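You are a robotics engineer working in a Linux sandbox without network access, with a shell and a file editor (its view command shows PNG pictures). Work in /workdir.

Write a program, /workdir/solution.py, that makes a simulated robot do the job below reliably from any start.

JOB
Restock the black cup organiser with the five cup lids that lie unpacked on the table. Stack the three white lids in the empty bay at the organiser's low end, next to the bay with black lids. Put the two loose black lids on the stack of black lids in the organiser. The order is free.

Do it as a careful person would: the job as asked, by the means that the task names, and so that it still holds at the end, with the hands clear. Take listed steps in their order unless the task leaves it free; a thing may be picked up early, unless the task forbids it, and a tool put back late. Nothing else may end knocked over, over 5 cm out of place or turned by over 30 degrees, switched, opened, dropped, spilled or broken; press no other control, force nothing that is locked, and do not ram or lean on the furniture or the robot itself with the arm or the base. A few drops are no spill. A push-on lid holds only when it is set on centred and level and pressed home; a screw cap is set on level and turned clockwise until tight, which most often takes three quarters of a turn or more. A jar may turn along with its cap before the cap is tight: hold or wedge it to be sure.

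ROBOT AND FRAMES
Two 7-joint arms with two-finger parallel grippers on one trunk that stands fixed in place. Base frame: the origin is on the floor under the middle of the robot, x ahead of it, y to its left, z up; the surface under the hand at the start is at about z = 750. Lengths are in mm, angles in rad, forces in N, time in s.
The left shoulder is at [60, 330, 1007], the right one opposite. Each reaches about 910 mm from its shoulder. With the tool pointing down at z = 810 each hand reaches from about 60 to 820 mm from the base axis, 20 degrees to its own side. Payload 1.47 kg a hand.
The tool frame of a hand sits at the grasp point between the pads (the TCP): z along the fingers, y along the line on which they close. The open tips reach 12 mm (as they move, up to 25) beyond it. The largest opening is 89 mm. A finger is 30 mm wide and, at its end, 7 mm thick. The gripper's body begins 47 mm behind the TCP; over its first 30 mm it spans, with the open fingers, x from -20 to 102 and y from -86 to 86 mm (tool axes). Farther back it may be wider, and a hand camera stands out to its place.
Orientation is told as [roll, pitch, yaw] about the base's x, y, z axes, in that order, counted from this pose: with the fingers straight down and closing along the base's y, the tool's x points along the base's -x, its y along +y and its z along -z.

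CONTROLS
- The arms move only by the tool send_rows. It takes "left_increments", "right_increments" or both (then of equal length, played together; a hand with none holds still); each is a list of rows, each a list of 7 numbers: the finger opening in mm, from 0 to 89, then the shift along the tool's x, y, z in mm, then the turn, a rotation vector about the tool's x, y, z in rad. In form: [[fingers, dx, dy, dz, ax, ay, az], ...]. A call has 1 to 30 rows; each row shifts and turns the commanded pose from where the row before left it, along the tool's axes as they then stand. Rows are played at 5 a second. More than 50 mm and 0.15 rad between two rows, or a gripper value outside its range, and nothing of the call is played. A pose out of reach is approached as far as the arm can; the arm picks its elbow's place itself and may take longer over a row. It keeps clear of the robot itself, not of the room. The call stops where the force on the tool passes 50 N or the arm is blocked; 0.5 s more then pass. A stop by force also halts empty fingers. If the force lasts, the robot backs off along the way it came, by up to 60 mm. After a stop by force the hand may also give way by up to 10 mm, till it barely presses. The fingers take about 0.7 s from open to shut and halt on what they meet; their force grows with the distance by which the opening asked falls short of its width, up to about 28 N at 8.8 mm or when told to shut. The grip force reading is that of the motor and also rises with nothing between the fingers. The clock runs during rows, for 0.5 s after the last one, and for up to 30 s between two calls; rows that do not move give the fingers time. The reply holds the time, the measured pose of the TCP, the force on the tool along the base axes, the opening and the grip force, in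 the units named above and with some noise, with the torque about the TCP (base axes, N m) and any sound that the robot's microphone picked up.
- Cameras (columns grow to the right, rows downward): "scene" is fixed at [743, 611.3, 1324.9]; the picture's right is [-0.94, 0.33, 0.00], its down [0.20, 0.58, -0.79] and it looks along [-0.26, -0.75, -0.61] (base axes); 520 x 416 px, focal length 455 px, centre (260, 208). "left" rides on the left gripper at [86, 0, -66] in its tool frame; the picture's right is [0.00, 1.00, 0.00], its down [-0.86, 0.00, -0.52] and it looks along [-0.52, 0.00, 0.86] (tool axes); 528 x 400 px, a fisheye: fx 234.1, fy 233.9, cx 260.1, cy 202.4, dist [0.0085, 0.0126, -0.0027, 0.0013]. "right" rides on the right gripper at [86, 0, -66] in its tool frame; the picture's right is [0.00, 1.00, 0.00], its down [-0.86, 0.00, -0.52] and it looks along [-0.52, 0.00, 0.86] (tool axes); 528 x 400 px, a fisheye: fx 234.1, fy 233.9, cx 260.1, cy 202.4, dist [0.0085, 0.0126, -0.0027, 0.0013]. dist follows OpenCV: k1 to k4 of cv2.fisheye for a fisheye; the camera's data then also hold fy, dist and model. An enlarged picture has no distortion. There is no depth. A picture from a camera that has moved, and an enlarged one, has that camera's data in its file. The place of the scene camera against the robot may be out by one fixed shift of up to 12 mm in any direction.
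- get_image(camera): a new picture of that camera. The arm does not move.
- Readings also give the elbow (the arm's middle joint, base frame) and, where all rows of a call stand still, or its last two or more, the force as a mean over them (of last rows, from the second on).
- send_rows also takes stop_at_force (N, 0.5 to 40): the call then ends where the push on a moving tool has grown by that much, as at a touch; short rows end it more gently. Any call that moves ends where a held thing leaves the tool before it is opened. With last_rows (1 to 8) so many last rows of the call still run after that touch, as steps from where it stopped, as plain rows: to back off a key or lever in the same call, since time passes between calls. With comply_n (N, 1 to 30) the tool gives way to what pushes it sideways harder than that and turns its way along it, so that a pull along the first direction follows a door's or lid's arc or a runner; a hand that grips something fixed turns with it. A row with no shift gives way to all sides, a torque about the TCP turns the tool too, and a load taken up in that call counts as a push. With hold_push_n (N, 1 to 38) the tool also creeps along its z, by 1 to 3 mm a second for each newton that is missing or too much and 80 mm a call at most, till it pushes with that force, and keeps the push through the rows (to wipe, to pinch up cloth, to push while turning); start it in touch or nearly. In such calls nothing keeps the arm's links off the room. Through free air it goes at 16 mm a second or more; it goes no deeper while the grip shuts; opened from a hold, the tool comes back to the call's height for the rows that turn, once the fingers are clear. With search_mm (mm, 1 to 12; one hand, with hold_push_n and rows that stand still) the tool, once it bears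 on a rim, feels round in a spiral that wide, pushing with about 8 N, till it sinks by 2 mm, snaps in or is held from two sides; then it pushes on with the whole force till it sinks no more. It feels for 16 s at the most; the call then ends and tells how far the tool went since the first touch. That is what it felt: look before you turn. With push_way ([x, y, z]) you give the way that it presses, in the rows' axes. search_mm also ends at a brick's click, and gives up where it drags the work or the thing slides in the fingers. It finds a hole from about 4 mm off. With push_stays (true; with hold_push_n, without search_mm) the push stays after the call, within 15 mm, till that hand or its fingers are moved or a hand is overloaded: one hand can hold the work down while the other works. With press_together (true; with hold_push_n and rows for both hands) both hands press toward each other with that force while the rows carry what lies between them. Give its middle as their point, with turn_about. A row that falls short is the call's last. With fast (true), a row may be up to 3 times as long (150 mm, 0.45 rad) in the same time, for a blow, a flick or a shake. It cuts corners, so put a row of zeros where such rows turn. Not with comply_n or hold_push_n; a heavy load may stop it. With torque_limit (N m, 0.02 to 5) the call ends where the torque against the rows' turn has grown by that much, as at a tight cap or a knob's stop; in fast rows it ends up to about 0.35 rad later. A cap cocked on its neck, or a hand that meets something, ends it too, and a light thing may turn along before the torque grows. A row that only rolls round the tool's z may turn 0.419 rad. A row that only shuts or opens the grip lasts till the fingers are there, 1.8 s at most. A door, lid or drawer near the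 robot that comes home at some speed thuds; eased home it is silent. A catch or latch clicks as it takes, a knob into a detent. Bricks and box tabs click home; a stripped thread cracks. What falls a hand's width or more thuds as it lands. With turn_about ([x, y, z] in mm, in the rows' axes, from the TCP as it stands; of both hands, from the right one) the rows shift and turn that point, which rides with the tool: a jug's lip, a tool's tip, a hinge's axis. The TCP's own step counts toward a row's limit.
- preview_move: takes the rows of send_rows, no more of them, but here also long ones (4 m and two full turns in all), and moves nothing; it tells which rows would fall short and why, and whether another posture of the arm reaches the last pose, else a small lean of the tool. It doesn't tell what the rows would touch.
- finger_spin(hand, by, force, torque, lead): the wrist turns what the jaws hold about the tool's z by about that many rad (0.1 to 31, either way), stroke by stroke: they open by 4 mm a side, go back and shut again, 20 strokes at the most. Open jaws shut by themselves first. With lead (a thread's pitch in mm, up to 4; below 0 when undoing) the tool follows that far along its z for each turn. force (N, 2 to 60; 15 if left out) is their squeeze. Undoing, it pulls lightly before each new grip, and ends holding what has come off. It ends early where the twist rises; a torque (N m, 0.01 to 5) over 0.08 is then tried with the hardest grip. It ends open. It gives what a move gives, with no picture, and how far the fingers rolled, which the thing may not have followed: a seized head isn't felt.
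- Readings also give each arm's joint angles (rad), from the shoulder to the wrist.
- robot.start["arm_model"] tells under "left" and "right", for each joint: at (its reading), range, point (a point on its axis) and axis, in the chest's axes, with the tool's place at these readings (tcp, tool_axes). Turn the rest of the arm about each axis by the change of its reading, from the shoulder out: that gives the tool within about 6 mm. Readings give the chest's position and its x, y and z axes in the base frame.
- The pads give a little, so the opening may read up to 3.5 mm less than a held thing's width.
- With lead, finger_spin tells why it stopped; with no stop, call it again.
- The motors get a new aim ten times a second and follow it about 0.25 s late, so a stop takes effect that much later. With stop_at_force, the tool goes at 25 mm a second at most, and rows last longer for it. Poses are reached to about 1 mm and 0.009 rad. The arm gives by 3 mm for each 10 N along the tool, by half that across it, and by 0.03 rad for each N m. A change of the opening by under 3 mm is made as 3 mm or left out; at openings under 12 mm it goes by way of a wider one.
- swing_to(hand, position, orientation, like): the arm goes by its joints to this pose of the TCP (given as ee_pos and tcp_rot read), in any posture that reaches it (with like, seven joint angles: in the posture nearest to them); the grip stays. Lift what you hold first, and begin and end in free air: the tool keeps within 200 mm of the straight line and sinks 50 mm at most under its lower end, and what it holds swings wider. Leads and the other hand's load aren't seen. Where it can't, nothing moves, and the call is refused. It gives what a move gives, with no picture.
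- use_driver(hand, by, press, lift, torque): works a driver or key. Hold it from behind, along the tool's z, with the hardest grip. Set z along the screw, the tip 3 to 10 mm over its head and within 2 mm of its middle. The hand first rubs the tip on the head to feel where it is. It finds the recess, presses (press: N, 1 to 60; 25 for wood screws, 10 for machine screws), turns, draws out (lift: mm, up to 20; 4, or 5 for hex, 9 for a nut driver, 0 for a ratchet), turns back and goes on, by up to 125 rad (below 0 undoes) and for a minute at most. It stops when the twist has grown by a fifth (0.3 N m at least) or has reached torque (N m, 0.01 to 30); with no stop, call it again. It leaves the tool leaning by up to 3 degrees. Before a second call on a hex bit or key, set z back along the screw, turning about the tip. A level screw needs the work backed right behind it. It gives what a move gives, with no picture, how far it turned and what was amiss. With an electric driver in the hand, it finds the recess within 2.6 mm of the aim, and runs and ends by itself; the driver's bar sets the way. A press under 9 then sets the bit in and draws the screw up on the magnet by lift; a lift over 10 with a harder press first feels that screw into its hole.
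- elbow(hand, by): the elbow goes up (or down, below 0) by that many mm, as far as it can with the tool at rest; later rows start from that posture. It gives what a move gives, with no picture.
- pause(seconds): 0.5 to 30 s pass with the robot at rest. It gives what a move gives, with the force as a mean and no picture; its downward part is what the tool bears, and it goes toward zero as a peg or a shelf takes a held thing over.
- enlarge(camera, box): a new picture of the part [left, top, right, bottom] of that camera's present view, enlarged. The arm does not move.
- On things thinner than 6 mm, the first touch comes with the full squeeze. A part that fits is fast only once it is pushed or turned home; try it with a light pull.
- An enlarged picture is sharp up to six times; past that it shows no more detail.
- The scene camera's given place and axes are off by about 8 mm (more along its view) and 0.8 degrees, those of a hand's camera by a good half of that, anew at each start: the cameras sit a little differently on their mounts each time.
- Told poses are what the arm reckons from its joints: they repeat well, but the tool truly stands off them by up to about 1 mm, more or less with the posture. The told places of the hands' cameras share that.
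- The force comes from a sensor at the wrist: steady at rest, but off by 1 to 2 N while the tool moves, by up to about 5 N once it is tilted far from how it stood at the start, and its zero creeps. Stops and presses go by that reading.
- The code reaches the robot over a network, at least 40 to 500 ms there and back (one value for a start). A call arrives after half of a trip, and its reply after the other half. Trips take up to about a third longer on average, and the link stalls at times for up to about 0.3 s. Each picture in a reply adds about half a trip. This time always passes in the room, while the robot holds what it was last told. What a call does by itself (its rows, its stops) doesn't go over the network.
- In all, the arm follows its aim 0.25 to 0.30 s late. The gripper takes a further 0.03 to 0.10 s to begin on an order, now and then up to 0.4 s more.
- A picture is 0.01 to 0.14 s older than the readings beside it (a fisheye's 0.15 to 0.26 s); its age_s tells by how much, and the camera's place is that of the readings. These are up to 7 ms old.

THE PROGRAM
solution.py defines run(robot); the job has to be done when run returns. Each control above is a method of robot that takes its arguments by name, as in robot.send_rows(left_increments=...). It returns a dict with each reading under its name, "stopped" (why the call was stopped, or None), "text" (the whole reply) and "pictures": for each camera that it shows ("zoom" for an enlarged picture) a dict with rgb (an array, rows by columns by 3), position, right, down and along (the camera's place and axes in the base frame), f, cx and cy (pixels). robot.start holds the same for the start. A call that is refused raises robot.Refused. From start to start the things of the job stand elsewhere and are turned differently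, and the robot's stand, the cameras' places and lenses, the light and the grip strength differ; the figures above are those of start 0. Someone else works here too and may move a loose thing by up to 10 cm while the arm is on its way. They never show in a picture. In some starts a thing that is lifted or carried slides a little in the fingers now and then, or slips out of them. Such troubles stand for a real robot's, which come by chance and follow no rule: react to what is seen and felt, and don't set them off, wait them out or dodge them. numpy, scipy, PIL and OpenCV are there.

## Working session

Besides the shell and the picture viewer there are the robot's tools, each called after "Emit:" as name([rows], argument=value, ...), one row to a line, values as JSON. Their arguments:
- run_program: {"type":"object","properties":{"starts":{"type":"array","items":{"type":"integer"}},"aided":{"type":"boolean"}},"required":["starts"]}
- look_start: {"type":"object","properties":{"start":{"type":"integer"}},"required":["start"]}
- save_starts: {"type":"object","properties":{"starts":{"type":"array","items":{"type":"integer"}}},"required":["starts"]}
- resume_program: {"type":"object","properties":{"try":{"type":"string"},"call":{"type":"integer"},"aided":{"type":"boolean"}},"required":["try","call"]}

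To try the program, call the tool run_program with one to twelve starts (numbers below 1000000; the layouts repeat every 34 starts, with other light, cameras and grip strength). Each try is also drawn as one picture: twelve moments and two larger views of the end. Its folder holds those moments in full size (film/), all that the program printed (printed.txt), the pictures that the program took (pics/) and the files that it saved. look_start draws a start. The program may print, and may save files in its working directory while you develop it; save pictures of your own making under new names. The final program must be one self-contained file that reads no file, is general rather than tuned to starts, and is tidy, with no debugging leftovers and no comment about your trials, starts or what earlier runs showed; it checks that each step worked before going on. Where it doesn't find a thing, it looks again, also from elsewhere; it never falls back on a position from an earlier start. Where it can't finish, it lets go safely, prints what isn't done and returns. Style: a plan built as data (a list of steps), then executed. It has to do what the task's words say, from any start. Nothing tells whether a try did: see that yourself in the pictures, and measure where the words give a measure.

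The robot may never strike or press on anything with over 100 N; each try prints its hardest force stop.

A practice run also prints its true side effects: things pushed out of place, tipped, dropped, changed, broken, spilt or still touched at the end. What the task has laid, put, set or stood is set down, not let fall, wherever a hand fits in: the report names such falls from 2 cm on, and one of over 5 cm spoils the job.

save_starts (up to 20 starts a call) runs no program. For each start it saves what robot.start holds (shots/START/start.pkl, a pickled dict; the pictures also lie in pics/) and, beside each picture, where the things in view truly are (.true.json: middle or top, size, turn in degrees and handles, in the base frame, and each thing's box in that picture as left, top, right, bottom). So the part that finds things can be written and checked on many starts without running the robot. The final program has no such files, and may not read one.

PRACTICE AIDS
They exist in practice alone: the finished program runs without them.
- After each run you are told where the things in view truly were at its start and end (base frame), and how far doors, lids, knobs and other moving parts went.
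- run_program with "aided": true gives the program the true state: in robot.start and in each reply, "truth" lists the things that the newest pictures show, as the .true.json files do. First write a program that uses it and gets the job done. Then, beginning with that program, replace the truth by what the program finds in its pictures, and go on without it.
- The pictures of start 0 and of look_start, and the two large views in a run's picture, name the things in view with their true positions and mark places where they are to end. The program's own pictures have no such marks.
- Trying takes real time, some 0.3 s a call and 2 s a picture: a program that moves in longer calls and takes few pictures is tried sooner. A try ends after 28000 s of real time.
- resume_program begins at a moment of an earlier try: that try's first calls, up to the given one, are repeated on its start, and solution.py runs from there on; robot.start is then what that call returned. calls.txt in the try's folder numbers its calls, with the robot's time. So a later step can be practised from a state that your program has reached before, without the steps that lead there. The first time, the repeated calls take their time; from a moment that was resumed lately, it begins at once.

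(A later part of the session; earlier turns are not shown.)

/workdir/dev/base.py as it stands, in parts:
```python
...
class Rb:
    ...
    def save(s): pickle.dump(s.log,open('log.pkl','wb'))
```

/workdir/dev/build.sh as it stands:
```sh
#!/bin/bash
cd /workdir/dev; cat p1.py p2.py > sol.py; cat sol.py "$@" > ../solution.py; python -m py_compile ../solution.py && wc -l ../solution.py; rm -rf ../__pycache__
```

Emit:
run_program(starts=[107,111,116,119,128,132], aided=true)

```text
start 107: the program ran to its end; ended at 328 s after 167 calls; force stops 0; side effects: none; picture: runs/040_start107/film.png
truly, at the start (base frame, mm): cup lid middle [528.0, 217.0, 758.0], turned -178.0 degrees; front left organiser bay top [646.0, 63.0, 753.0], turned -90.0 degrees; cup lid middle [321.0, 114.0, 758.0], turned 148.0 degrees; cup lid middle [318.0, -75.0, 758.0], turned 87.0 degrees; cup lid middle [463.0, -205.0, 758.0], turned 125.0 degrees; front right organiser bay top [646.0, -63.0, 753.0], turned -90.0 degrees; cup lid middle [658.0, 294.0, 758.0], turned 23.0 degrees; cup lid middle [646.0, -63.0, 785.0], turned 30.0 degrees; cup lid middle [646.0, -63.0, 791.0], turned 120.0 degrees; plastic bag middle [430.0, 398.0, 765.0]; wooden tray middle [428.0, 386.0, 758.0], turned -89.0 degrees; paper cup middle [826.0, 42.0, 907.0], turned 68.0 degrees; paper cup middle [826.0, 42.0, 892.0], turned 112.0 degrees; paper cup middle [826.0, 42.0, 876.0], turned 157.0 degrees; paper cup middle [826.0, 42.0, 860.0], turned -157.0 degrees; cup organiser middle [735.0, 8.0, 818.0], turned -90.0 degrees
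truly, at the end (base frame, mm): front left organiser bay top [646.0, 63.0, 753.0], turned -90.0 degrees; cup lid middle [651.0, 73.0, 767.0], turned 143.0 degrees; cup lid middle [650.0, 73.0, 774.0], turned 85.0 degrees; cup lid middle [463.0, -205.0, 758.0], turned 125.0 degrees; front right organiser bay top [646.0, -63.0, 753.0], turned -90.0 degrees; cup lid middle [658.0, 294.0, 758.0], turned 23.0 degrees; cup lid middle [646.0, -63.0, 761.0], turned 30.0 degrees; cup lid middle [646.0, -63.0, 767.0], turned 120.0 degrees; cup lid middle [646.0, -63.0, 773.0], turned -150.0 degrees; cup lid middle [646.0, -63.0, 779.0], turned -60.0 degrees; cup lid middle [646.0, -63.0, 785.0], turned 30.0 degrees; cup lid middle [646.0, -63.0, 791.0], turned 120.0 degrees; plastic bag middle [430.0, 398.0, 765.0]; wooden tray middle [428.0, 386.0, 758.0], turned -89.0 degrees
All five lids are stacked.

start 111: the program ran to its end; ended at 400 s after 217 calls; force stops 0; side effects: none; picture: runs/040_start111/film.png
truly, at the start (base frame, mm): cup lid middle [486.0, 141.0, 758.0], turned -115.0 degrees; front left organiser bay top [646.0, 13.0, 753.0], turned -90.0 degrees; cup lid middle [399.0, -15.0, 758.0], turned -8.0 degrees; cup lid middle [328.0, -198.0, 758.0], turned 147.0 degrees; cup lid middle [591.0, -260.0, 758.0], turned 156.0 degrees; cup lid middle [651.0, 156.0, 758.0], turned 167.0 degrees; cup lid middle [646.0, -113.0, 785.0], turned 30.0 degrees; cup lid middle [646.0, -113.0, 791.0], turned 120.0 degrees; plastic bag middle [430.0, 348.0, 765.0]; wooden tray middle [428.0, 336.0, 758.0], turned -90.0 degrees; paper cup middle [826.0, -113.0, 923.0], turned 112.0 degrees; paper cup middle [826.0, -113.0, 907.0], turned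 157.0 degrees; paper cup middle [826.0, -113.0, 892.0], turned -158.0 degrees; paper cup middle [826.0, -113.0, 876.0], turned -113.0 degrees; cup organiser middle [735.0, -42.0, 818.0], turned -90.0 degrees; paper cup middle [826.0, -8.0, 907.0], turned 67.0 degrees
truly, at the end (base frame, mm): cup lid middle [651.0, 25.0, 767.0], turned -121.0 degrees; front left organiser bay top [646.0, 13.0, 753.0], turned -90.0 degrees; cup lid middle [651.0, 25.0, 773.0], turned 149.0 degrees; cup lid middle [591.0, -260.0, 758.0], turned 156.0 degrees; front right organiser bay top [646.0, -113.0, 753.0], turned -90.0 degrees; cup lid middle [651.0, 156.0, 758.0], turned 167.0 degrees; cup lid middle [646.0, -113.0, 761.0], turned 30.0 degrees; cup lid middle [646.0, -113.0, 767.0], turned 120.0 degrees; cup lid middle [646.0, -113.0, 773.0], turned -150.0 degrees; cup lid middle [646.0, -113.0, 779.0], turned -60.0 degrees; cup lid middle [646.0, -113.0, 785.0], turned 30.0 degrees; cup lid middle [646.0, -113.0, 791.0], turned 120.0 degrees; plastic bag middle [430.0, 348.0, 765.0]; wooden tray middle [428.0, 336.0, 758.0], turned -90.0 degrees
stack the white lids: the left arm was stopped: stopped in row 5 (left hand): the held thing left the tool; the commanded pose is now the measured one
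stack the white lids: the white lid has moved
stack the white lids: the white lid is not where it was
All five lids are stacked.

start 116: the program ran to its end; ended at 272 s after 168 calls; force stops 0; side effects: none; picture: runs/040_start116/film.png
truly, at the start (base frame, mm): cup lid middle [589.0, 157.0, 758.0], turned 61.0 degrees; front left organiser bay top [746.0, 113.0, 753.0], turned -90.0 degrees; cup lid middle [429.0, 116.0, 758.0], turned 58.0 degrees; cup lid middle [486.0, -58.0, 758.0], turned -165.0 degrees; cup lid middle [547.0, -203.0, 758.0], turned 9.0 degrees; cup lid middle [746.0, 264.0, 758.0], turned 108.0 degrees; cup lid middle [746.0, -13.0, 785.0], turned 30.0 degrees; cup lid middle [746.0, -13.0, 791.0], turned 120.0 degrees; plastic bag middle [530.0, 448.0, 765.0]; wooden tray middle [528.0, 436.0, 758.0], turned -90.0 degrees
truly, at the end (base frame, mm): front left organiser bay top [746.0, 113.0, 753.0], turned -90.0 degrees; cup lid middle [750.0, 120.0, 767.0], turned 59.0 degrees; cup lid middle [750.0, 120.0, 773.0], turned -166.0 degrees; cup lid middle [547.0, -203.0, 758.0], turned 9.0 degrees; front right organiser bay top [746.0, -13.0, 753.0], turned -90.0 degrees; cup lid middle [746.0, 264.0, 758.0], turned 108.0 degrees; cup lid middle [746.0, -13.0, 761.0], turned 30.0 degrees; cup lid middle [746.0, -13.0, 767.0], turned 120.0 degrees; cup lid middle [746.0, -13.0, 773.0], turned -150.0 degrees; cup lid middle [746.0, -13.0, 779.0], turned -60.0 degrees; cup lid middle [746.0, -13.0, 785.0], turned 30.0 degrees; cup lid middle [746.0, -13.0, 791.0], turned 120.0 degrees; plastic bag middle [530.0, 448.0, 765.0]; wooden tray middle [528.0, 436.0, 758.0], turned -90.0 degrees; sponge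 middle [435.0, -870.0, 766.0]
All five lids are stacked.

start 119: the program ran to its end; ended at 269 s after 161 calls; force stops 0; side effects: none; picture: runs/040_start119/film.png
truly, at the start (base frame, mm): cup lid middle [550.0, 170.0, 758.0], turned -134.0 degrees; front left organiser bay top [696.0, 63.0, 753.0], turned -90.0 degrees; cup lid middle [402.0, 141.0, 758.0], turned -167.0 degrees; cup lid middle [382.0, -72.0, 758.0], turned -19.0 degrees; cup lid middle [510.0, -210.0, 758.0], turned -116.0 degrees; front right organiser bay top [695.0, -63.0, 753.0], turned -90.0 degrees; cup lid middle [716.0, 252.0, 758.0], turned 147.0 degrees; cup lid middle [696.0, -63.0, 785.0], turned 30.0 degrees; cup lid middle [696.0, -63.0, 791.0], turned 120.0 degrees; plastic bag middle [480.0, 398.0, 765.0]; wooden tray middle [478.0, 386.0, 758.0], turned -90.0 degrees
truly, at the end (base frame, mm): cup lid middle [699.0, 71.0, 761.0], turned -136.0 degrees; front left organiser bay top [696.0, 63.0, 753.0], turned -90.0 degrees; cup lid middle [699.0, 71.0, 767.0], turned -162.0 degrees; cup lid middle [699.0, 71.0, 774.0], turned -21.0 degrees; cup lid middle [510.0, -210.0, 758.0], turned -116.0 degrees; front right organiser bay top [696.0, -63.0, 753.0], turned -90.0 degrees; cup lid middle [716.0, 252.0, 758.0], turned 147.0 degrees; cup lid middle [696.0, -63.0, 761.0], turned 30.0 degrees; cup lid middle [696.0, -63.0, 767.0], turned 120.0 degrees; cup lid middle [696.0, -63.0, 773.0], turned -150.0 degrees; cup lid middle [696.0, -63.0, 779.0], turned -60.0 degrees; cup lid middle [696.0, -63.0, 785.0], turned 30.0 degrees; cup lid middle [696.0, -63.0, 791.0], turned 120.0 degrees; plastic bag middle [480.0, 398.0, 765.0];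 wooden tray middle [478.0, 386.0, 758.0], turned -90.0 degrees
All five lids are stacked.

start 128: the program ran to its end; ended at 342 s after 161 calls; force stops 0; side effects: none; picture: runs/040_start128/film.png
truly, at the start (base frame, mm): cup lid middle [569.0, 224.0, 758.0], turned -15.0 degrees; front left organiser bay top [746.0, 63.0, 753.0], turned -90.0 degrees; cup lid middle [440.0, 29.0, 758.0], turned 78.0 degrees; cup lid middle [520.0, -90.0, 758.0], turned -90.0 degrees; cup lid middle [582.0, -244.0, 758.0], turned 153.0 degrees; cup lid middle [772.0, 240.0, 758.0], turned -122.0 degrees; cup lid middle [746.0, -63.0, 785.0], turned 30.0 degrees; cup lid middle [746.0, -63.0, 791.0], turned 120.0 degrees; plastic bag middle [530.0, 398.0, 765.0]; wooden tray middle [528.0, 386.0, 758.0], turned -90.0 degrees
truly, at the end (base frame, mm): front left organiser bay top [746.0, 63.0, 753.0], turned -90.0 degrees; cup lid middle [750.0, 72.0, 767.0], turned 75.0 degrees; cup lid middle [750.0, 72.0, 774.0], turned -90.0 degrees; cup lid middle [582.0, -244.0, 758.0], turned 153.0 degrees; front right organiser bay top [746.0, -63.0, 753.0], turned -90.0 degrees; cup lid middle [772.0, 240.0, 758.0], turned -122.0 degrees; cup lid middle [746.0, -63.0, 761.0], turned 30.0 degrees; cup lid middle [746.0, -63.0, 767.0], turned 120.0 degrees; cup lid middle [746.0, -63.0, 773.0], turned -150.0 degrees; cup lid middle [746.0, -63.0, 779.0], turned -60.0 degrees; cup lid middle [746.0, -63.0, 785.0], turned 30.0 degrees; cup lid middle [746.0, -63.0, 791.0], turned 120.0 degrees; plastic bag middle [530.0, 398.0, 765.0]; wooden tray middle [528.0, 386.0, 758.0], turned -90.0 degrees
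All five lids are stacked.

start 132: the program ran to its end; ended at 666 s after 413 calls; force stops 0; side effects: none; picture: runs/040_start132/film.png
truly, at the start (base frame, mm): cup lid middle [587.0, 213.0, 758.0], turned 154.0 degrees; front left organiser bay top [746.0, 63.0, 753.0], turned -90.0 degrees; cup lid middle [553.0, 34.0, 758.0], turned -152.0 degrees; cup lid middle [520.0, -90.0, 758.0], turned -90.0 degrees; cup lid middle [592.0, -244.0, 758.0], turned -137.0 degrees; cup lid middle [784.0, 310.0, 758.0], turned -117.0 degrees; cup lid middle [746.0, -63.0, 785.0], turned 30.0 degrees; cup lid middle [746.0, -63.0, 791.0], turned 120.0 degrees; plastic bag middle [530.0, 398.0, 765.0]; wooden tray middle [528.0, 386.0, 758.0], turned -90.0 degrees
truly, at the end (base frame, mm): cup lid middle [749.0, 74.0, 767.0], turned 159.0 degrees; front left organiser bay top [746.0, 63.0, 753.0], turned -90.0 degrees; cup lid middle [750.0, 74.0, 773.0], turned -89.0 degrees; cup lid middle [592.0, -244.0, 758.0], turned -137.0 degrees; front right organiser bay top [746.0, -63.0, 753.0], turned -90.0 degrees; cup lid middle [784.0, 310.0, 758.0], turned -117.0 degrees; cup lid middle [746.0, -63.0, 761.0], turned 30.0 degrees; cup lid middle [746.0, -63.0, 767.0], turned 120.0 degrees; cup lid middle [746.0, -63.0, 773.0], turned -150.0 degrees; cup lid middle [746.0, -63.0, 779.0], turned -60.0 degrees; cup lid middle [746.0, -63.0, 785.0], turned 30.0 degrees; cup lid middle [746.0, -63.0, 791.0], turned 120.0 degrees; plastic bag middle [530.0, 398.0, 765.0]; wooden tray middle [528.0, 386.0, 758.0], turned -90.0 degrees
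stack the white lids: the fingers met something beside the lid
stack the white lids: the white lid is not where it was
stack the white lids: the left arm was stopped: stopped in row 4 (left hand): the held thing left the tool; the commanded pose is now the measured one
stack the white lids: the left arm was stopped: stopped in row 5 (left hand): the held thing left the tool; the commanded pose is now the measured one
stack the white lids: the left arm was stopped: stopped in row 26 (left hand): the held thing left the tool; the commanded pose is now the measured one
stack the white lids: the left arm was stopped: stopped in row 4 (left hand): the held thing left the tool; the commanded pose is now the measured one
All five lids are stacked.
```

```bash
cd /workdir; dev/build.sh; awk 'length>120' solution.py; cp solution.py dev/sol_v3.py; tail -5 solution.py
```

```text
1165 ../solution.py
        if any(failed.vital for failed in undone) or not attempt(robot, job, step):
            undone.append(step)
    if not attempt(robot, job, LAST_STEP):
        undone.append(LAST_STEP)
    print("Not done: " + "; ".join(step.name for step in undone) if undone else "All five lids are stacked.")
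```

Emit:
run_program(starts=[136,137,138,139,140,141,142,143,144,145,2024,31337])

```text
start 136: the program ran to its end; ended at 627 s after 354 calls; force stops 0; side effects: none; picture: runs/041_start136/film.png
truly, at the start (base frame, mm): cup lid middle [596.0, 163.0, 758.0], turned 48.0 degrees; front left organiser bay top [746.0, 13.0, 753.0], turned -90.0 degrees; cup lid middle [475.0, -3.0, 758.0], turned -137.0 degrees; cup lid middle [509.0, -183.0, 758.0], turned 70.0 degrees; cup lid middle [542.0, -333.0, 758.0], turned 96.0 degrees; cup lid middle [787.0, 195.0, 758.0], turned -80.0 degrees; cup lid middle [746.0, -113.0, 785.0], turned 30.0 degrees; cup lid middle [746.0, -113.0, 791.0], turned 120.0 degrees; plastic bag middle [530.0, 348.0, 765.0]; wooden tray middle [528.0, 336.0, 758.0], turned -90.0 degrees
truly, at the end (base frame, mm): cup lid middle [749.0, 25.0, 767.0], turned 46.0 degrees; front left organiser bay top [746.0, 13.0, 753.0], turned -90.0 degrees; cup lid middle [749.0, 25.0, 773.0], turned 68.0 degrees; cup lid middle [746.0, -112.0, 797.0], turned 97.0 degrees; front right organiser bay top [745.0, -113.0, 753.0], turned -90.0 degrees; cup lid middle [746.0, -113.0, 803.0], turned -83.0 degrees; cup lid middle [746.0, -112.0, 761.0], turned 30.0 degrees; cup lid middle [746.0, -112.0, 767.0], turned 120.0 degrees; cup lid middle [746.0, -112.0, 773.0], turned -150.0 degrees; cup lid middle [746.0, -112.0, 779.0], turned -60.0 degrees; cup lid middle [746.0, -112.0, 785.0], turned 30.0 degrees; cup lid middle [746.0, -112.0, 791.0], turned 120.0 degrees; plastic bag middle [530.0, 348.0, 765.0]; wooden tray middle [528.0, 336.0, 758.0], turned -90.0 degrees
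stack the black lids: the fingers closed on nothing
stack the black lids: the black lid is not where it was
stack the black lids: the right arm was stopped: stopped in row 5 (right hand): the held thing left the tool; the commanded pose is now the measured one
All five lids are stacked.

start 137: the program ran to its end; ended at 529 s after 335 calls; force stops 0; side effects: none; picture: runs/041_start137/film.png
truly, at the start (base frame, mm): cup lid middle [535.0, 224.0, 758.0], turned -104.0 degrees; front left organiser bay top [696.0, 113.0, 753.0], turned -90.0 degrees; cup lid middle [478.0, 78.0, 758.0], turned -119.0 degrees; cup lid middle [390.0, -128.0, 758.0], turned 168.0 degrees; cup lid middle [517.0, -261.0, 758.0], turned 152.0 degrees; front right organiser bay top [695.0, -13.0, 753.0], turned -90.0 degrees; cup lid middle [680.0, 280.0, 758.0], turned -90.0 degrees; cup lid middle [696.0, -13.0, 785.0], turned 30.0 degrees; cup lid middle [696.0, -13.0, 791.0], turned 120.0 degrees; wooden tray middle [478.0, 436.0, 758.0], turned -90.0 degrees; plastic bag middle [480.0, 448.0, 765.0]; paper cup middle [876.0, 92.0, 907.0], turned 67.0 degrees; paper cup middle [876.0, 92.0, 892.0], turned 112.0 degrees; cup organiser middle [785.0, 58.0, 818.0], turned -90.0 degrees; paper cup middle [876.0, 92.0, 876.0], turned 157.0 degrees; paper cup middle [876.0, 92.0, 860.0], turned -158.0 degrees
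truly, at the end (base frame, mm): cup lid middle [700.0, 122.0, 767.0], turned -74.0 degrees; front left organiser bay top [696.0, 113.0, 753.0], turned -90.0 degrees; cup lid middle [700.0, 122.0, 773.0], turned 170.0 degrees; cup lid middle [698.0, -13.0, 798.0], turned 152.0 degrees; front right organiser bay top [695.0, -13.0, 753.0], turned -90.0 degrees; cup lid middle [698.0, -13.0, 804.0], turned -94.0 degrees; cup lid middle [698.0, -13.0, 761.0], turned 31.0 degrees; cup lid middle [698.0, -13.0, 767.0], turned 121.0 degrees; cup lid middle [698.0, -13.0, 773.0], turned -149.0 degrees; cup lid middle [698.0, -13.0, 779.0], turned -59.0 degrees; cup lid middle [698.0, -13.0, 785.0], turned 31.0 degrees; cup lid middle [698.0, -13.0, 791.0], turned 121.0 degrees; plastic bag middle [480.0, 448.0, 765.0]; wooden tray middle [478.0, 436.0, 758.0], turned -90.0 degrees; sponge middle [385.0, -870.0, 766.0]
stack the white lids: the left arm was stopped: stopped in row 4 (left hand): the held thing left the tool; the commanded pose is now the measured one
stack the white lids: the left arm was stopped: stopped in row 10 (left hand): the held thing left the tool; the commanded pose is now the measured one
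All five lids are stacked.

start 138: the program ran to its end; ended at 450 s after 267 calls; force stops 0; side effects: none; picture: runs/041_start138/film.png
truly, at the start (base frame, mm): cup lid middle [516.0, 266.0, 758.0], turned 71.0 degrees; front left organiser bay top [646.0, 113.0, 753.0], turned -90.0 degrees; cup lid middle [420.0, 100.0, 758.0], turned -90.0 degrees; cup lid middle [465.0, -62.0, 758.0], turned -102.0 degrees; cup lid middle [536.0, -203.0, 758.0], turned -75.0 degrees; cup lid middle [666.0, 365.0, 758.0], turned -98.0 degrees; cup lid middle [646.0, -13.0, 785.0], turned 30.0 degrees; cup lid middle [646.0, -13.0, 791.0], turned 120.0 degrees; plastic bag middle [430.0, 448.0, 765.0]; wooden tray middle [428.0, 436.0, 758.0], turned -90.0 degrees; paper cup middle [826.0, -13.0, 923.0], turned 112.0 degrees; paper cup middle [826.0, -13.0, 907.0], turned 157.0 degrees; paper cup middle [826.0, -13.0, 892.0], turned -158.0 degrees; paper cup middle [826.0, -13.0, 876.0], turned -113.0 degrees; paper cup middle [826.0, -13.0, 860.0], turned -68.0 degrees; cup organiser middle [735.0, 58.0, 818.0], turned -90.0 degrees
truly, at the end (base frame, mm): cup lid middle [647.0, 121.0, 767.0], turned 69.0 degrees; front left organiser bay top [646.0, 113.0, 753.0], turned -90.0 degrees; cup lid middle [647.0, 121.0, 761.0], turned -88.0 degrees; cup lid middle [647.0, 121.0, 773.0], turned -108.0 degrees; cup lid middle [647.0, -13.0, 797.0], turned -78.0 degrees; front right organiser bay top [645.0, -13.0, 753.0], turned -90.0 degrees; cup lid middle [647.0, -13.0, 803.0], turned -99.0 degrees; cup lid middle [647.0, -13.0, 761.0], turned 30.0 degrees; cup lid middle [647.0, -13.0, 767.0], turned 120.0 degrees; cup lid middle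 [647.0, -13.0, 773.0], turned -150.0 degrees; cup lid middle [647.0, -13.0, 779.0], turned -60.0 degrees; cup lid middle [647.0, -13.0, 785.0], turned 30.0 degrees; cup lid middle [647.0, -13.0, 791.0], turned 120.0 degrees; plastic bag middle [430.0, 448.0, 765.0]; wooden tray middle [428.0, 436.0, 758.0], turned -90.0 degrees; paper cup middle [690.0, -820.0, 815.0], turned -70.0 degrees
All five lids are stacked.

start 139: the program ran to its end; ended at 480 s after 295 calls; force stops 0; side effects: none; picture: runs/041_start139/film.png
truly, at the start (base frame, mm): cup lid middle [560.0, 221.0, 758.0], turned -107.0 degrees; front left organiser bay top [696.0, 63.0, 753.0], turned -90.0 degrees; cup lid middle [401.0, 49.0, 758.0], turned -76.0 degrees; cup lid middle [393.0, -139.0, 758.0], turned 126.0 degrees; cup lid middle [576.0, -305.0, 758.0], turned 173.0 degrees; front right organiser bay top [695.0, -63.0, 753.0], turned -90.0 degrees; cup lid middle [719.0, 232.0, 758.0], turned -177.0 degrees; cup lid middle [696.0, -63.0, 785.0], turned 30.0 degrees; cup lid middle [696.0, -63.0, 791.0], turned 120.0 degrees; plastic bag middle [480.0, 398.0, 765.0]; wooden tray middle [478.0, 386.0, 758.0], turned -90.0 degrees; paper cup middle [876.0, -63.0, 923.0], turned 112.0 degrees; paper cup middle [876.0, -63.0, 907.0], turned 157.0 degrees; cup organiser middle [785.0, 8.0, 818.0], turned -90.0 degrees
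truly, at the end (base frame, mm): front left organiser bay top [696.0, 63.0, 753.0], turned -90.0 degrees; cup lid middle [696.0, 73.0, 768.0], turned -76.0 degrees; cup lid middle [696.0, 73.0, 774.0], turned 126.0 degrees; cup lid middle [696.0, -63.0, 797.0], turned 167.0 degrees; front right organiser bay top [695.0, -63.0, 753.0], turned -90.0 degrees; cup lid middle [696.0, -63.0, 803.0], turned 167.0 degrees; cup lid middle [696.0, -62.0, 761.0], turned 31.0 degrees; cup lid middle [696.0, -62.0, 767.0], turned 121.0 degrees; cup lid middle [696.0, -62.0, 773.0], turned -149.0 degrees; cup lid middle [696.0, -62.0, 779.0], turned -59.0 degrees; cup lid middle [696.0, -62.0, 785.0], turned 31.0 degrees; cup lid middle [696.0, -62.0, 791.0], turned 121.0 degrees; plastic bag middle [480.0, 398.0, 765.0]; wooden tray middle [478.0, 386.0, 758.0], turned -90.0 degrees
All five lids are stacked.

start 140: the program ran to its end; ended at 500 s after 269 calls; force stops 0; side effects: none; picture: runs/041_start140/film.png
truly, at the start (base frame, mm): cup lid middle [445.0, 261.0, 758.0], turned 119.0 degrees; front left organiser bay top [646.0, 113.0, 753.0], turned -90.0 degrees; cup lid middle [340.0, 78.0, 758.0], turned -157.0 degrees; cup lid middle [372.0, -77.0, 758.0], turned 84.0 degrees; cup lid middle [584.0, -226.0, 758.0], turned -112.0 degrees; front right organiser bay top [645.0, -13.0, 753.0], turned -90.0 degrees; cup lid middle [607.0, 274.0, 758.0], turned 166.0 degrees; cup lid middle [646.0, -13.0, 785.0], turned 30.0 degrees; cup lid middle [646.0, -13.0, 791.0], turned 120.0 degrees; plastic bag middle [430.0, 448.0, 765.0]; wooden tray middle [428.0, 436.0, 758.0], turned -90.0 degrees; paper cup middle [826.0, -13.0,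 923.0], turned 112.0 degrees; paper cup middle [826.0, -13.0, 907.0], turned 157.0 degrees; paper cup middle [826.0, -13.0, 892.0], turned -158.0 degrees; paper cup middle [826.0, 92.0, 907.0], turned 67.0 degrees; paper cup middle [826.0, 92.0, 892.0], turned 112.0 degrees
truly, at the end (base frame, mm): front left organiser bay top [646.0, 113.0, 753.0], turned -90.0 degrees; cup lid middle [648.0, 120.0, 767.0], turned -154.0 degrees; cup lid middle [648.0, 120.0, 773.0], turned 89.0 degrees; cup lid middle [647.0, -14.0, 797.0], turned -109.0 degrees; front right organiser bay top [645.0, -13.0, 753.0], turned -90.0 degrees; cup lid middle [647.0, -14.0, 803.0], turned 163.0 degrees; cup lid middle [647.0, -14.0, 761.0], turned 30.0 degrees; cup lid middle [647.0, -14.0, 767.0], turned 120.0 degrees; cup lid middle [647.0, -14.0, 773.0], turned -150.0 degrees; cup lid middle [647.0, -14.0, 779.0], turned -60.0 degrees; cup lid middle [647.0, -14.0, 785.0], turned 30.0 degrees; cup lid middle [647.0, -14.0, 791.0], turned 120.0 degrees; plastic bag middle [430.0, 448.0, 765.0]; wooden tray middle [428.0, 436.0, 758.0], turned -90.0 degrees; paper cup middle [690.0, -820.0, 815.0], turned -70.0 degrees
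All five lids are stacked.

start 141: the program ran to its end; ended at 531 s after 300 calls; force stops 0; side effects: none; picture: runs/041_start141/film.png
truly, at the start (base frame, mm): cup lid middle [528.0, 217.0, 758.0], turned -178.0 degrees; front left organiser bay top [646.0, 63.0, 753.0], turned -90.0 degrees; cup lid middle [321.0, 114.0, 758.0], turned 148.0 degrees; cup lid middle [318.0, -75.0, 758.0], turned 87.0 degrees; cup lid middle [463.0, -205.0, 758.0], turned 125.0 degrees; front right organiser bay top [645.0, -63.0, 753.0], turned -90.0 degrees; cup lid middle [658.0, 294.0, 758.0], turned 23.0 degrees; cup lid middle [646.0, -63.0, 761.0], turned 30.0 degrees; cup lid middle [646.0, -63.0, 767.0], turned 120.0 degrees; cup lid middle [646.0, -63.0, 773.0], turned -150.0 degrees; cup lid middle [646.0, -63.0, 779.0], turned -60.0 degrees; cup lid middle [646.0, -63.0, 785.0], turned 30.0 degrees; cup lid middle [646.0, -63.0, 791.0], turned 120.0 degrees; paper cup middle [826.0, -63.0, 923.0], turned 112.0 degrees; paper cup middle [826.0, -63.0, 907.0], turned 157.0 degrees; plastic bag middle [430.0, 398.0, 765.0]
truly, at the end (base frame, mm): front left organiser bay top [646.0, 63.0, 753.0], turned -90.0 degrees; cup lid middle [647.0, 72.0, 767.0], turned 143.0 degrees; cup lid middle [647.0, 71.0, 774.0], turned 86.0 degrees; cup lid middle [647.0, -62.0, 797.0], turned 121.0 degrees; front right organiser bay top [645.0, -63.0, 753.0], turned -90.0 degrees; cup lid middle [647.0, -63.0, 803.0], turned 9.0 degrees; cup lid middle [647.0, -62.0, 761.0], turned 31.0 degrees; cup lid middle [647.0, -62.0, 767.0], turned 121.0 degrees; cup lid middle [647.0, -62.0, 773.0], turned -149.0 degrees; cup lid middle [647.0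, -62.0, 779.0], turned -59.0 degrees; cup lid middle [647.0, -62.0, 785.0], turned 31.0 degrees; cup lid middle [647.0, -62.0, 791.0], turned 121.0 degrees; plastic bag middle [430.0, 398.0, 765.0]; wooden tray middle [428.0, 386.0, 758.0], turned -90.0 degrees
All five lids are stacked.

start 142: the program ran to its end; ended at 607 s after 342 calls; force stops 0; side effects: none; picture: runs/041_start142/film.png
truly, at the start (base frame, mm): cup lid middle [487.0, 256.0, 758.0], turned -165.0 degrees; front left organiser bay top [696.0, 113.0, 753.0], turned -90.0 degrees; cup lid middle [420.0, 99.0, 758.0], turned -78.0 degrees; cup lid middle [426.0, -140.0, 758.0], turned -91.0 degrees; cup lid middle [577.0, -230.0, 758.0], turned 129.0 degrees; cup lid middle [695.0, 284.0, 758.0], turned -172.0 degrees; cup lid middle [696.0, -13.0, 785.0], turned 30.0 degrees; cup lid middle [696.0, -13.0, 791.0], turned 120.0 degrees; plastic bag middle [480.0, 448.0, 765.0]; wooden tray middle [478.0, 436.0, 758.0], turned -89.0 degrees; paper cup middle [876.0, -13.0, 923.0], turned 112.0 degrees; paper cup middle [876.0, -13.0, 907.0], turned 157.0 degrees; cup organiser middle [785.0, 58.0, 818.0], turned -90.0 degrees
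truly, at the end (base frame, mm): cup lid middle [698.0, 122.0, 767.0], turned -169.0 degrees; front left organiser bay top [696.0, 113.0, 753.0], turned -90.0 degrees; cup lid middle [697.0, 121.0, 774.0], turned -90.0 degrees; cup lid middle [697.0, -13.0, 797.0], turned 124.0 degrees; front right organiser bay top [696.0, -13.0, 753.0], turned -90.0 degrees; cup lid middle [697.0, -13.0, 803.0], turned -168.0 degrees; cup lid middle [697.0, -13.0, 761.0], turned 30.0 degrees; cup lid middle [697.0, -13.0, 767.0], turned 120.0 degrees; cup lid middle [697.0, -13.0, 773.0], turned -150.0 degrees; cup lid middle [697.0, -13.0, 779.0], turned -60.0 degrees; cup lid middle [697.0, -13.0, 785.0], turned 30.0 degrees; cup lid middle [697.0, -13.0, 791.0], turned 120.0 degrees; plastic bag middle [480.0, 448.0, 765.0]; wooden tray middle [478.0, 436.0, 758.0], turned -89.0 degrees; sponge middle [385.0, -870.0, 766.0]
stack the white lids: the left arm was stopped: stopped in row 9 (left hand): the held thing left the tool; the commanded pose is now the measured one
stack the black lids: the right arm was stopped: stopped in row 4 (right hand): the held thing left the tool; the commanded pose is now the measured one
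stack the black lids: the right arm was stopped: stopped in row 7 (right hand): the held thing left the tool; the commanded pose is now the measured one
All five lids are stacked.

start 143: the program ran to its end; ended at 754 s after 422 calls; force stops 0; side effects: none; picture: runs/041_start143/film.png
truly, at the start (base frame, mm): cup lid middle [549.0, 186.0, 758.0], turned -66.0 degrees; front left organiser bay top [696.0, 113.0, 753.0], turned -90.0 degrees; cup lid middle [388.0, 153.0, 758.0], turned 21.0 degrees; cup lid middle [397.0, -96.0, 758.0], turned 58.0 degrees; cup lid middle [585.0, -171.0, 758.0], turned 178.0 degrees; cup lid middle [680.0, 280.0, 758.0], turned -90.0 degrees; cup lid middle [696.0, -13.0, 785.0], turned 30.0 degrees; cup lid middle [696.0, -13.0, 791.0], turned 120.0 degrees; plastic bag middle [480.0, 448.0, 765.0]; wooden tray middle [478.0, 436.0, 758.0], turned -90.0 degrees
truly, at the end (base frame, mm): front left organiser bay top [696.0, 113.0, 753.0], turned -90.0 degrees; cup lid middle [701.0, 120.0, 767.0], turned 21.0 degrees; cup lid middle [701.0, 120.0, 774.0], turned 61.0 degrees; cup lid middle [696.0, -13.0, 798.0], turned 176.0 degrees; front right organiser bay top [696.0, -13.0, 753.0], turned -90.0 degrees; cup lid middle [696.0, -13.0, 804.0], turned -96.0 degrees; cup lid middle [696.0, -13.0, 761.0], turned 29.0 degrees; cup lid middle [696.0, -13.0, 767.0], turned 119.0 degrees; cup lid middle [696.0, -13.0, 773.0], turned -151.0 degrees; cup lid middle [696.0, -13.0, 779.0], turned -61.0 degrees; cup lid middle [696.0, -13.0, 785.0], turned 29.0 degrees; cup lid middle [696.0, -13.0, 791.0], turned 119.0 degrees; plastic bag middle [480.0, 448.0, 765.0]; wooden tray middle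 [478.0, 436.0, 758.0], turned -90.0 degrees; sponge middle [385.0, -870.0, 766.0]
stack the white lids: the left arm was stopped: stopped in row 10 (left hand): the held thing left the tool; the commanded pose is now the measured one
stack the black lids: the fingers closed on nothing
stack the black lids: the black lid is not where it was
stack the black lids: the right arm was stopped: stopped in row 3 (right hand): the held thing left the tool; the commanded pose is now the measured one
stack the black lids: the left arm was stopped: stopped in row 8 (left hand): the held thing left the tool; the commanded pose is now the measured one
stack the black lids: the right arm was stopped: stopped in row 8 (right hand): the held thing left the tool; the commanded pose is now the measured one
All five lids are stacked.

start 144: the program ran to its end; ended at 516 s after 321 calls; force stops 0; side effects: none; picture: runs/041_start144/film.png
truly, at the start (base frame, mm): cup lid middle [503.0, 206.0, 758.0], turned -29.0 degrees; front left organiser bay top [696.0, 63.0, 753.0], turned -90.0 degrees; cup lid middle [431.0, 51.0, 758.0], turned -81.0 degrees; cup lid middle [380.0, -79.0, 758.0], turned 13.0 degrees; cup lid middle [513.0, -134.0, 758.0], turned -12.0 degrees; front right organiser bay top [695.0, -63.0, 753.0], turned -90.0 degrees; cup lid middle [779.0, 204.0, 758.0], turned 172.0 degrees; cup lid middle [696.0, -63.0, 785.0], turned 30.0 degrees; cup lid middle [696.0, -63.0, 791.0], turned 120.0 degrees; plastic bag middle [480.0, 398.0, 765.0]; wooden tray middle [478.0, 386.0, 758.0], turned -90.0 degrees; paper cup middle [876.0, 42.0, 907.0], turned 67.0 degrees; paper cup middle [876.0, 42.0, 892.0], turned 112.0 degrees;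 paper cup middle [876.0, 42.0, 876.0], turned 157.0 degrees; cup organiser middle [785.0, 8.0, 818.0], turned -90.0 degrees
truly, at the end (base frame, mm): cup lid middle [698.0, 70.0, 767.0], turned -33.0 degrees; front left organiser bay top [696.0, 63.0, 753.0], turned -90.0 degrees; cup lid middle [698.0, 70.0, 761.0], turned -79.0 degrees; cup lid middle [698.0, 70.0, 773.0], turned 12.0 degrees; cup lid middle [698.0, -63.0, 797.0], turned -15.0 degrees; front right organiser bay top [695.0, -63.0, 753.0], turned -90.0 degrees; cup lid middle [698.0, -63.0, 803.0], turned 161.0 degrees; cup lid middle [698.0, -63.0, 761.0], turned 30.0 degrees; cup lid middle [698.0, -63.0, 767.0], turned 120.0 degrees; cup lid middle [698.0, -63.0, 773.0], turned -150.0 degrees; cup lid middle [698.0, -63.0, 779.0], turned -60.0 degrees; cup lid middle [698.0, -63.0, 785.0], turned 30.0 degrees; cup lid middle [698.0, -63.0, 791.0], turned 120.0 degrees; plastic bag middle [480.0, 398.0, 765.0]; wooden tray middle [478.0, 386.0, 758.0], turned -90.0 degrees
stack the black lids: the left arm was stopped: stopped in row 8 (left hand): the held thing left the tool; the commanded pose is now the measured one
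All five lids are stacked.

start 145: the program ran to its end; ended at 717 s after 440 calls; force stops 0; side effects: none; picture: runs/041_start145/film.png
truly, at the start (base frame, mm): cup lid middle [486.0, 141.0, 758.0], turned -115.0 degrees; front left organiser bay top [646.0, 13.0, 753.0], turned -90.0 degrees; cup lid middle [399.0, -15.0, 758.0], turned -8.0 degrees; cup lid middle [328.0, -198.0, 758.0], turned 147.0 degrees; cup lid middle [591.0, -260.0, 758.0], turned 156.0 degrees; front right organiser bay top [646.0, -113.0, 753.0], turned -90.0 degrees; cup lid middle [651.0, 156.0, 758.0], turned 167.0 degrees; cup lid middle [646.0, -113.0, 785.0], turned 30.0 degrees; cup lid middle [646.0, -113.0, 791.0], turned 120.0 degrees; plastic bag middle [430.0, 348.0, 765.0]; wooden tray middle [428.0, 336.0, 758.0], turned -89.0 degrees; paper cup middle [826.0, -113.0, 923.0], turned 112.0 degrees; cup organiser middle [735.0, -42.0, 818.0], turned -90.0 degrees; paper cup middle [826.0, -8.0, 907.0], turned 68.0 degrees
truly, at the end (base frame, mm): cup lid middle [647.0, 20.0, 767.0], turned -116.0 degrees; front left organiser bay top [646.0, 13.0, 753.0], turned -90.0 degrees; cup lid middle [646.0, 20.0, 773.0], turned 152.0 degrees; cup lid middle [649.0, -113.0, 798.0], turned 156.0 degrees; front right organiser bay top [646.0, -113.0, 753.0], turned -90.0 degrees; cup lid middle [648.0, -113.0, 804.0], turned 154.0 degrees; cup lid middle [649.0, -113.0, 761.0], turned 30.0 degrees; cup lid middle [649.0, -113.0, 767.0], turned 120.0 degrees; cup lid middle [649.0, -113.0, 773.0], turned -150.0 degrees; cup lid middle [649.0, -113.0, 779.0], turned -60.0 degrees; cup lid middle [649.0, -113.0, 785.0], turned 30.0 degrees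; cup lid middle [649.0, -113.0, 791.0], turned 120.0 degrees; plastic bag middle [430.0, 348.0, 765.0]; wooden tray middle [428.0, 336.0, 758.0], turned -89.0 degrees
stack the white lids: the left arm was stopped: stopped in row 4 (left hand): the held thing left the tool; the commanded pose is now the measured one
stack the white lids: the left arm was stopped: stopped in row 7 (left hand): the held thing left the tool; the commanded pose is now the measured one
stack the white lids: the left arm was stopped: stopped in row 12 (left hand): the held thing left the tool; the commanded pose is now the measured one
All five lids are stacked.

start 2024: the program ran to its end; ended at 601 s after 288 calls; force stops 0; side effects: none; picture: runs/041_start2024/film.png
truly, at the start (base frame, mm): cup lid middle [569.0, 177.0, 758.0], turned 82.0 degrees; front left organiser bay top [696.0, 63.0, 753.0], turned -90.0 degrees; cup lid middle [470.0, 50.0, 758.0], turned -90.0 degrees; cup lid middle [451.0, -84.0, 758.0], turned -48.0 degrees; cup lid middle [601.0, -224.0, 758.0], turned 9.0 degrees; front right organiser bay top [696.0, -63.0, 753.0], turned -90.0 degrees; cup lid middle [741.0, 321.0, 758.0], turned -29.0 degrees; cup lid middle [696.0, -63.0, 785.0], turned 30.0 degrees; cup lid middle [696.0, -63.0, 791.0], turned 120.0 degrees; plastic bag middle [480.0, 398.0, 765.0]; wooden tray middle [478.0, 386.0, 758.0], turned -89.0 degrees
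truly, at the end (base frame, mm): cup lid middle [698.0, 72.0, 767.0], turned 87.0 degrees; front left organiser bay top [696.0, 63.0, 753.0], turned -90.0 degrees; cup lid middle [698.0, 72.0, 773.0], turned -49.0 degrees; cup lid middle [697.0, -62.0, 797.0], turned 8.0 degrees; front right organiser bay top [696.0, -63.0, 753.0], turned -90.0 degrees; cup lid middle [697.0, -62.0, 803.0], turned -40.0 degrees; cup lid middle [697.0, -62.0, 761.0], turned 31.0 degrees; cup lid middle [697.0, -62.0, 767.0], turned 121.0 degrees; cup lid middle [697.0, -62.0, 773.0], turned -149.0 degrees; cup lid middle [697.0, -62.0, 779.0], turned -59.0 degrees; cup lid middle [697.0, -62.0, 785.0], turned 31.0 degrees; cup lid middle [697.0, -62.0, 791.0], turned 121.0 degrees; plastic bag middle [480.0, 398.0, 765.0]; wooden tray middle [478.0, 386.0, 758.0], turned -89.0 degrees
All five lids are stacked.

start 31337: the program ran to its end; ended at 503 s after 292 calls; force stops 0; side effects: none; picture: runs/041_start31337/film.png
truly, at the start (base frame, mm): cup lid middle [421.0, 228.0, 758.0], turned 93.0 degrees; front left organiser bay top [646.0, 63.0, 753.0], turned -90.0 degrees; cup lid middle [337.0, 69.0, 758.0], turned 154.0 degrees; cup lid middle [340.0, -74.0, 758.0], turned 110.0 degrees; cup lid middle [452.0, -230.0, 758.0], turned -45.0 degrees; cup lid middle [696.0, 230.0, 758.0], turned -111.0 degrees; cup lid middle [646.0, -63.0, 779.0], turned -60.0 degrees; cup lid middle [646.0, -63.0, 785.0], turned 30.0 degrees; cup lid middle [646.0, -63.0, 791.0], turned 120.0 degrees; paper cup middle [826.0, -63.0, 923.0], turned 112.0 degrees; paper cup middle [826.0, -63.0, 907.0], turned 157.0 degrees; paper cup middle [826.0, -63.0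, 892.0], turned -158.0 degrees; paper cup middle [826.0, -63.0, 876.0], turned -113.0 degrees; plastic bag middle [430.0, 398.0, 765.0]; wooden tray middle [428.0, 386.0, 758.0], turned -90.0 degrees; cup organiser middle [735.0, 8.0, 818.0], turned -90.0 degrees
truly, at the end (base frame, mm): cup lid middle [646.0, 72.0, 767.0], turned 88.0 degrees; front left organiser bay top [646.0, 63.0, 753.0], turned -90.0 degrees; cup lid middle [646.0, 72.0, 773.0], turned 111.0 degrees; cup lid middle [649.0, -62.0, 797.0], turned -42.0 degrees; front right organiser bay top [645.0, -63.0, 753.0], turned -90.0 degrees; cup lid middle [649.0, -62.0, 803.0], turned -108.0 degrees; cup lid middle [649.0, -62.0, 761.0], turned 30.0 degrees; cup lid middle [649.0, -62.0, 767.0], turned 120.0 degrees; cup lid middle [649.0, -62.0, 773.0], turned -150.0 degrees; cup lid middle [649.0, -62.0, 779.0], turned -60.0 degrees; cup lid middle [649.0, -62.0, 785.0], turned 30.0 degrees; cup lid middle [649.0, -62.0, 791.0], turned 120.0 degrees; plastic bag middle [430.0, 398.0, 765.0]; wooden tray middle [428.0, 386.0, 758.0], turned -90.0 degrees
stack the white lids: the fingers closed on nothing
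stack the white lids: the white lid is not where it was
All five lids are stacked.
```

```bash
cd /workdir; cmp solution.py dev/sol_v3.py && cmp solution.py runs/041_start136/solution.py && echo same; awk 'length>120' solution.py | wc -l; grep -n -i -E "truth|debug|pickle|open\(|shim|_say" solution.py; python -m pyflakes solution.py 2>&1 | head -3
for d in runs/041_start*; do echo "$d slips $(grep -c 'left the tool' $d/printed.txt) empty $(grep -c 'closed on nothing' $d/printed.txt)"; done
python - <<'E'
import glob
from PIL import Image, ImageDraw
ds=sorted(glob.glob('runs/041_start*'), key=lambda d:int(d.split('start')[1]))
W,H=400,320
sheet=Image.new('RGB',(4*W,3*H))
for k,d in enumerate(ds):
    im=Image.open(sorted(glob.glob(d+'/film/*.png'))[-1]).convert('RGB').resize((W,H))
    im=im.point(lambda v:int(255*(v/255)**0.65))
    ImageDraw.Draw(im).text((5,5),d.split('_')[1],fill=(255,0,0))
    sheet.paste(im,(k%4*W,k//4*H))
sheet.save('/tmp/ends.png')
E
```

```text
same
0
python3.13: No module named pyflakes
runs/041_start136 slips 1 empty 1
runs/041_start137 slips 2 empty 0
runs/041_start138 slips 0 empty 0
runs/041_start139 slips 0 empty 0
runs/041_start140 slips 0 empty 0
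runs/041_start141 slips 0 empty 0
runs/041_start142 slips 3 empty 0
runs/041_start143 slips 4 empty 1
runs/041_start144 slips 1 empty 0
runs/041_start145 slips 3 empty 0
runs/041_start2024 slips 0 empty 0
runs/041_start31337 slips 0 empty 1
```

View /tmp/ends.png

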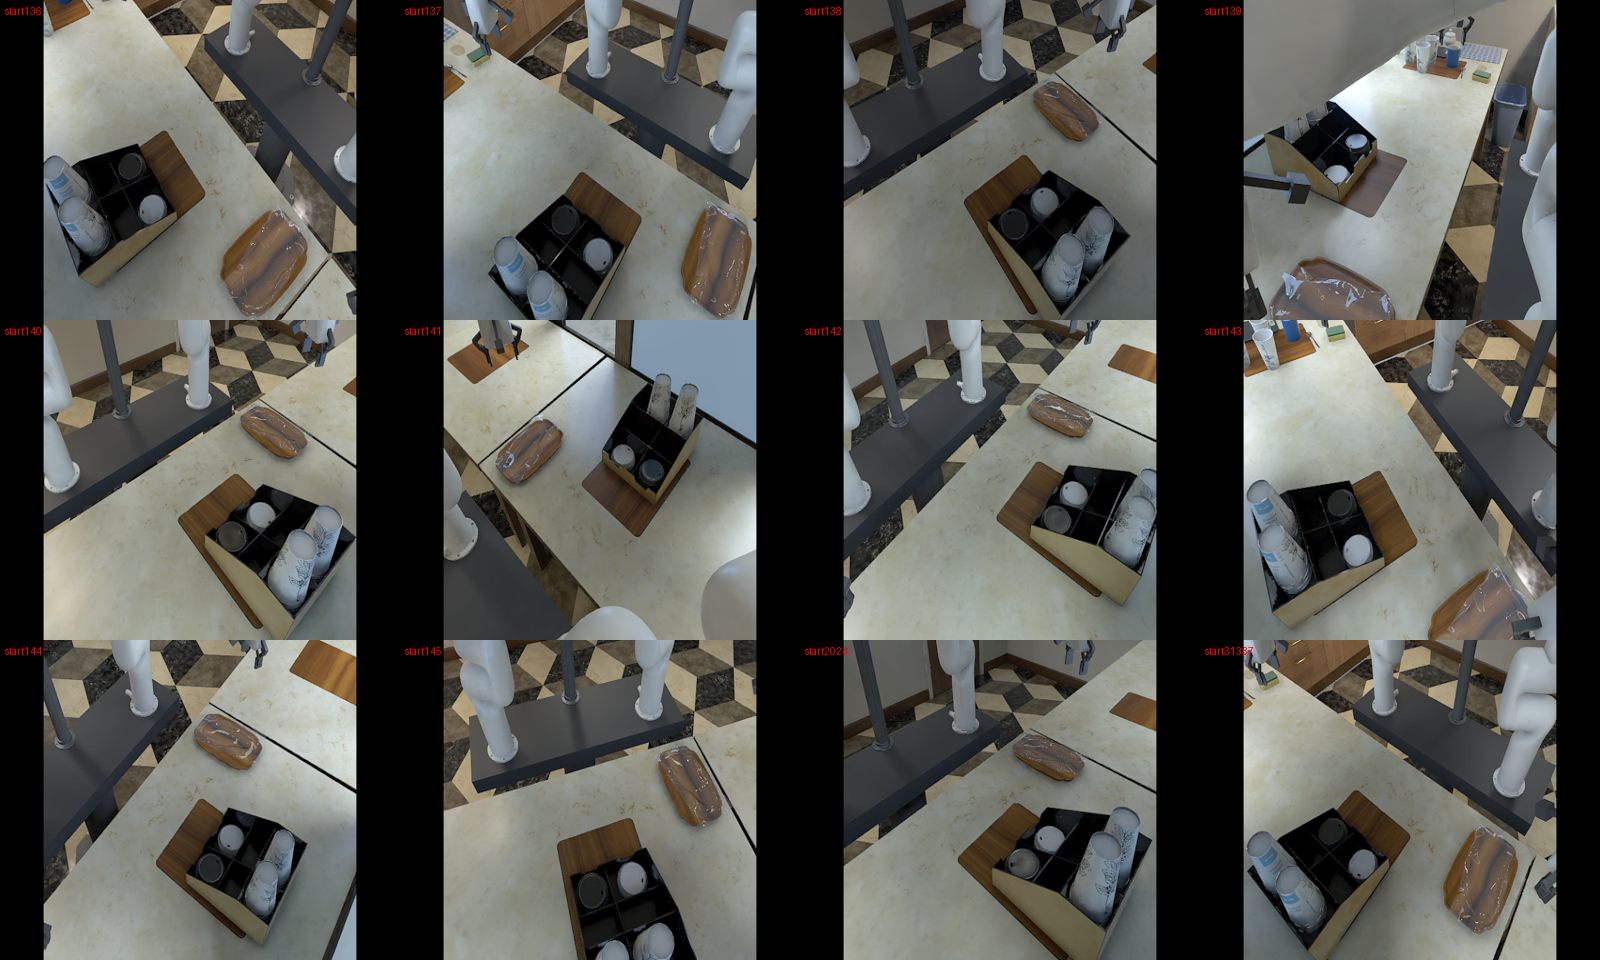

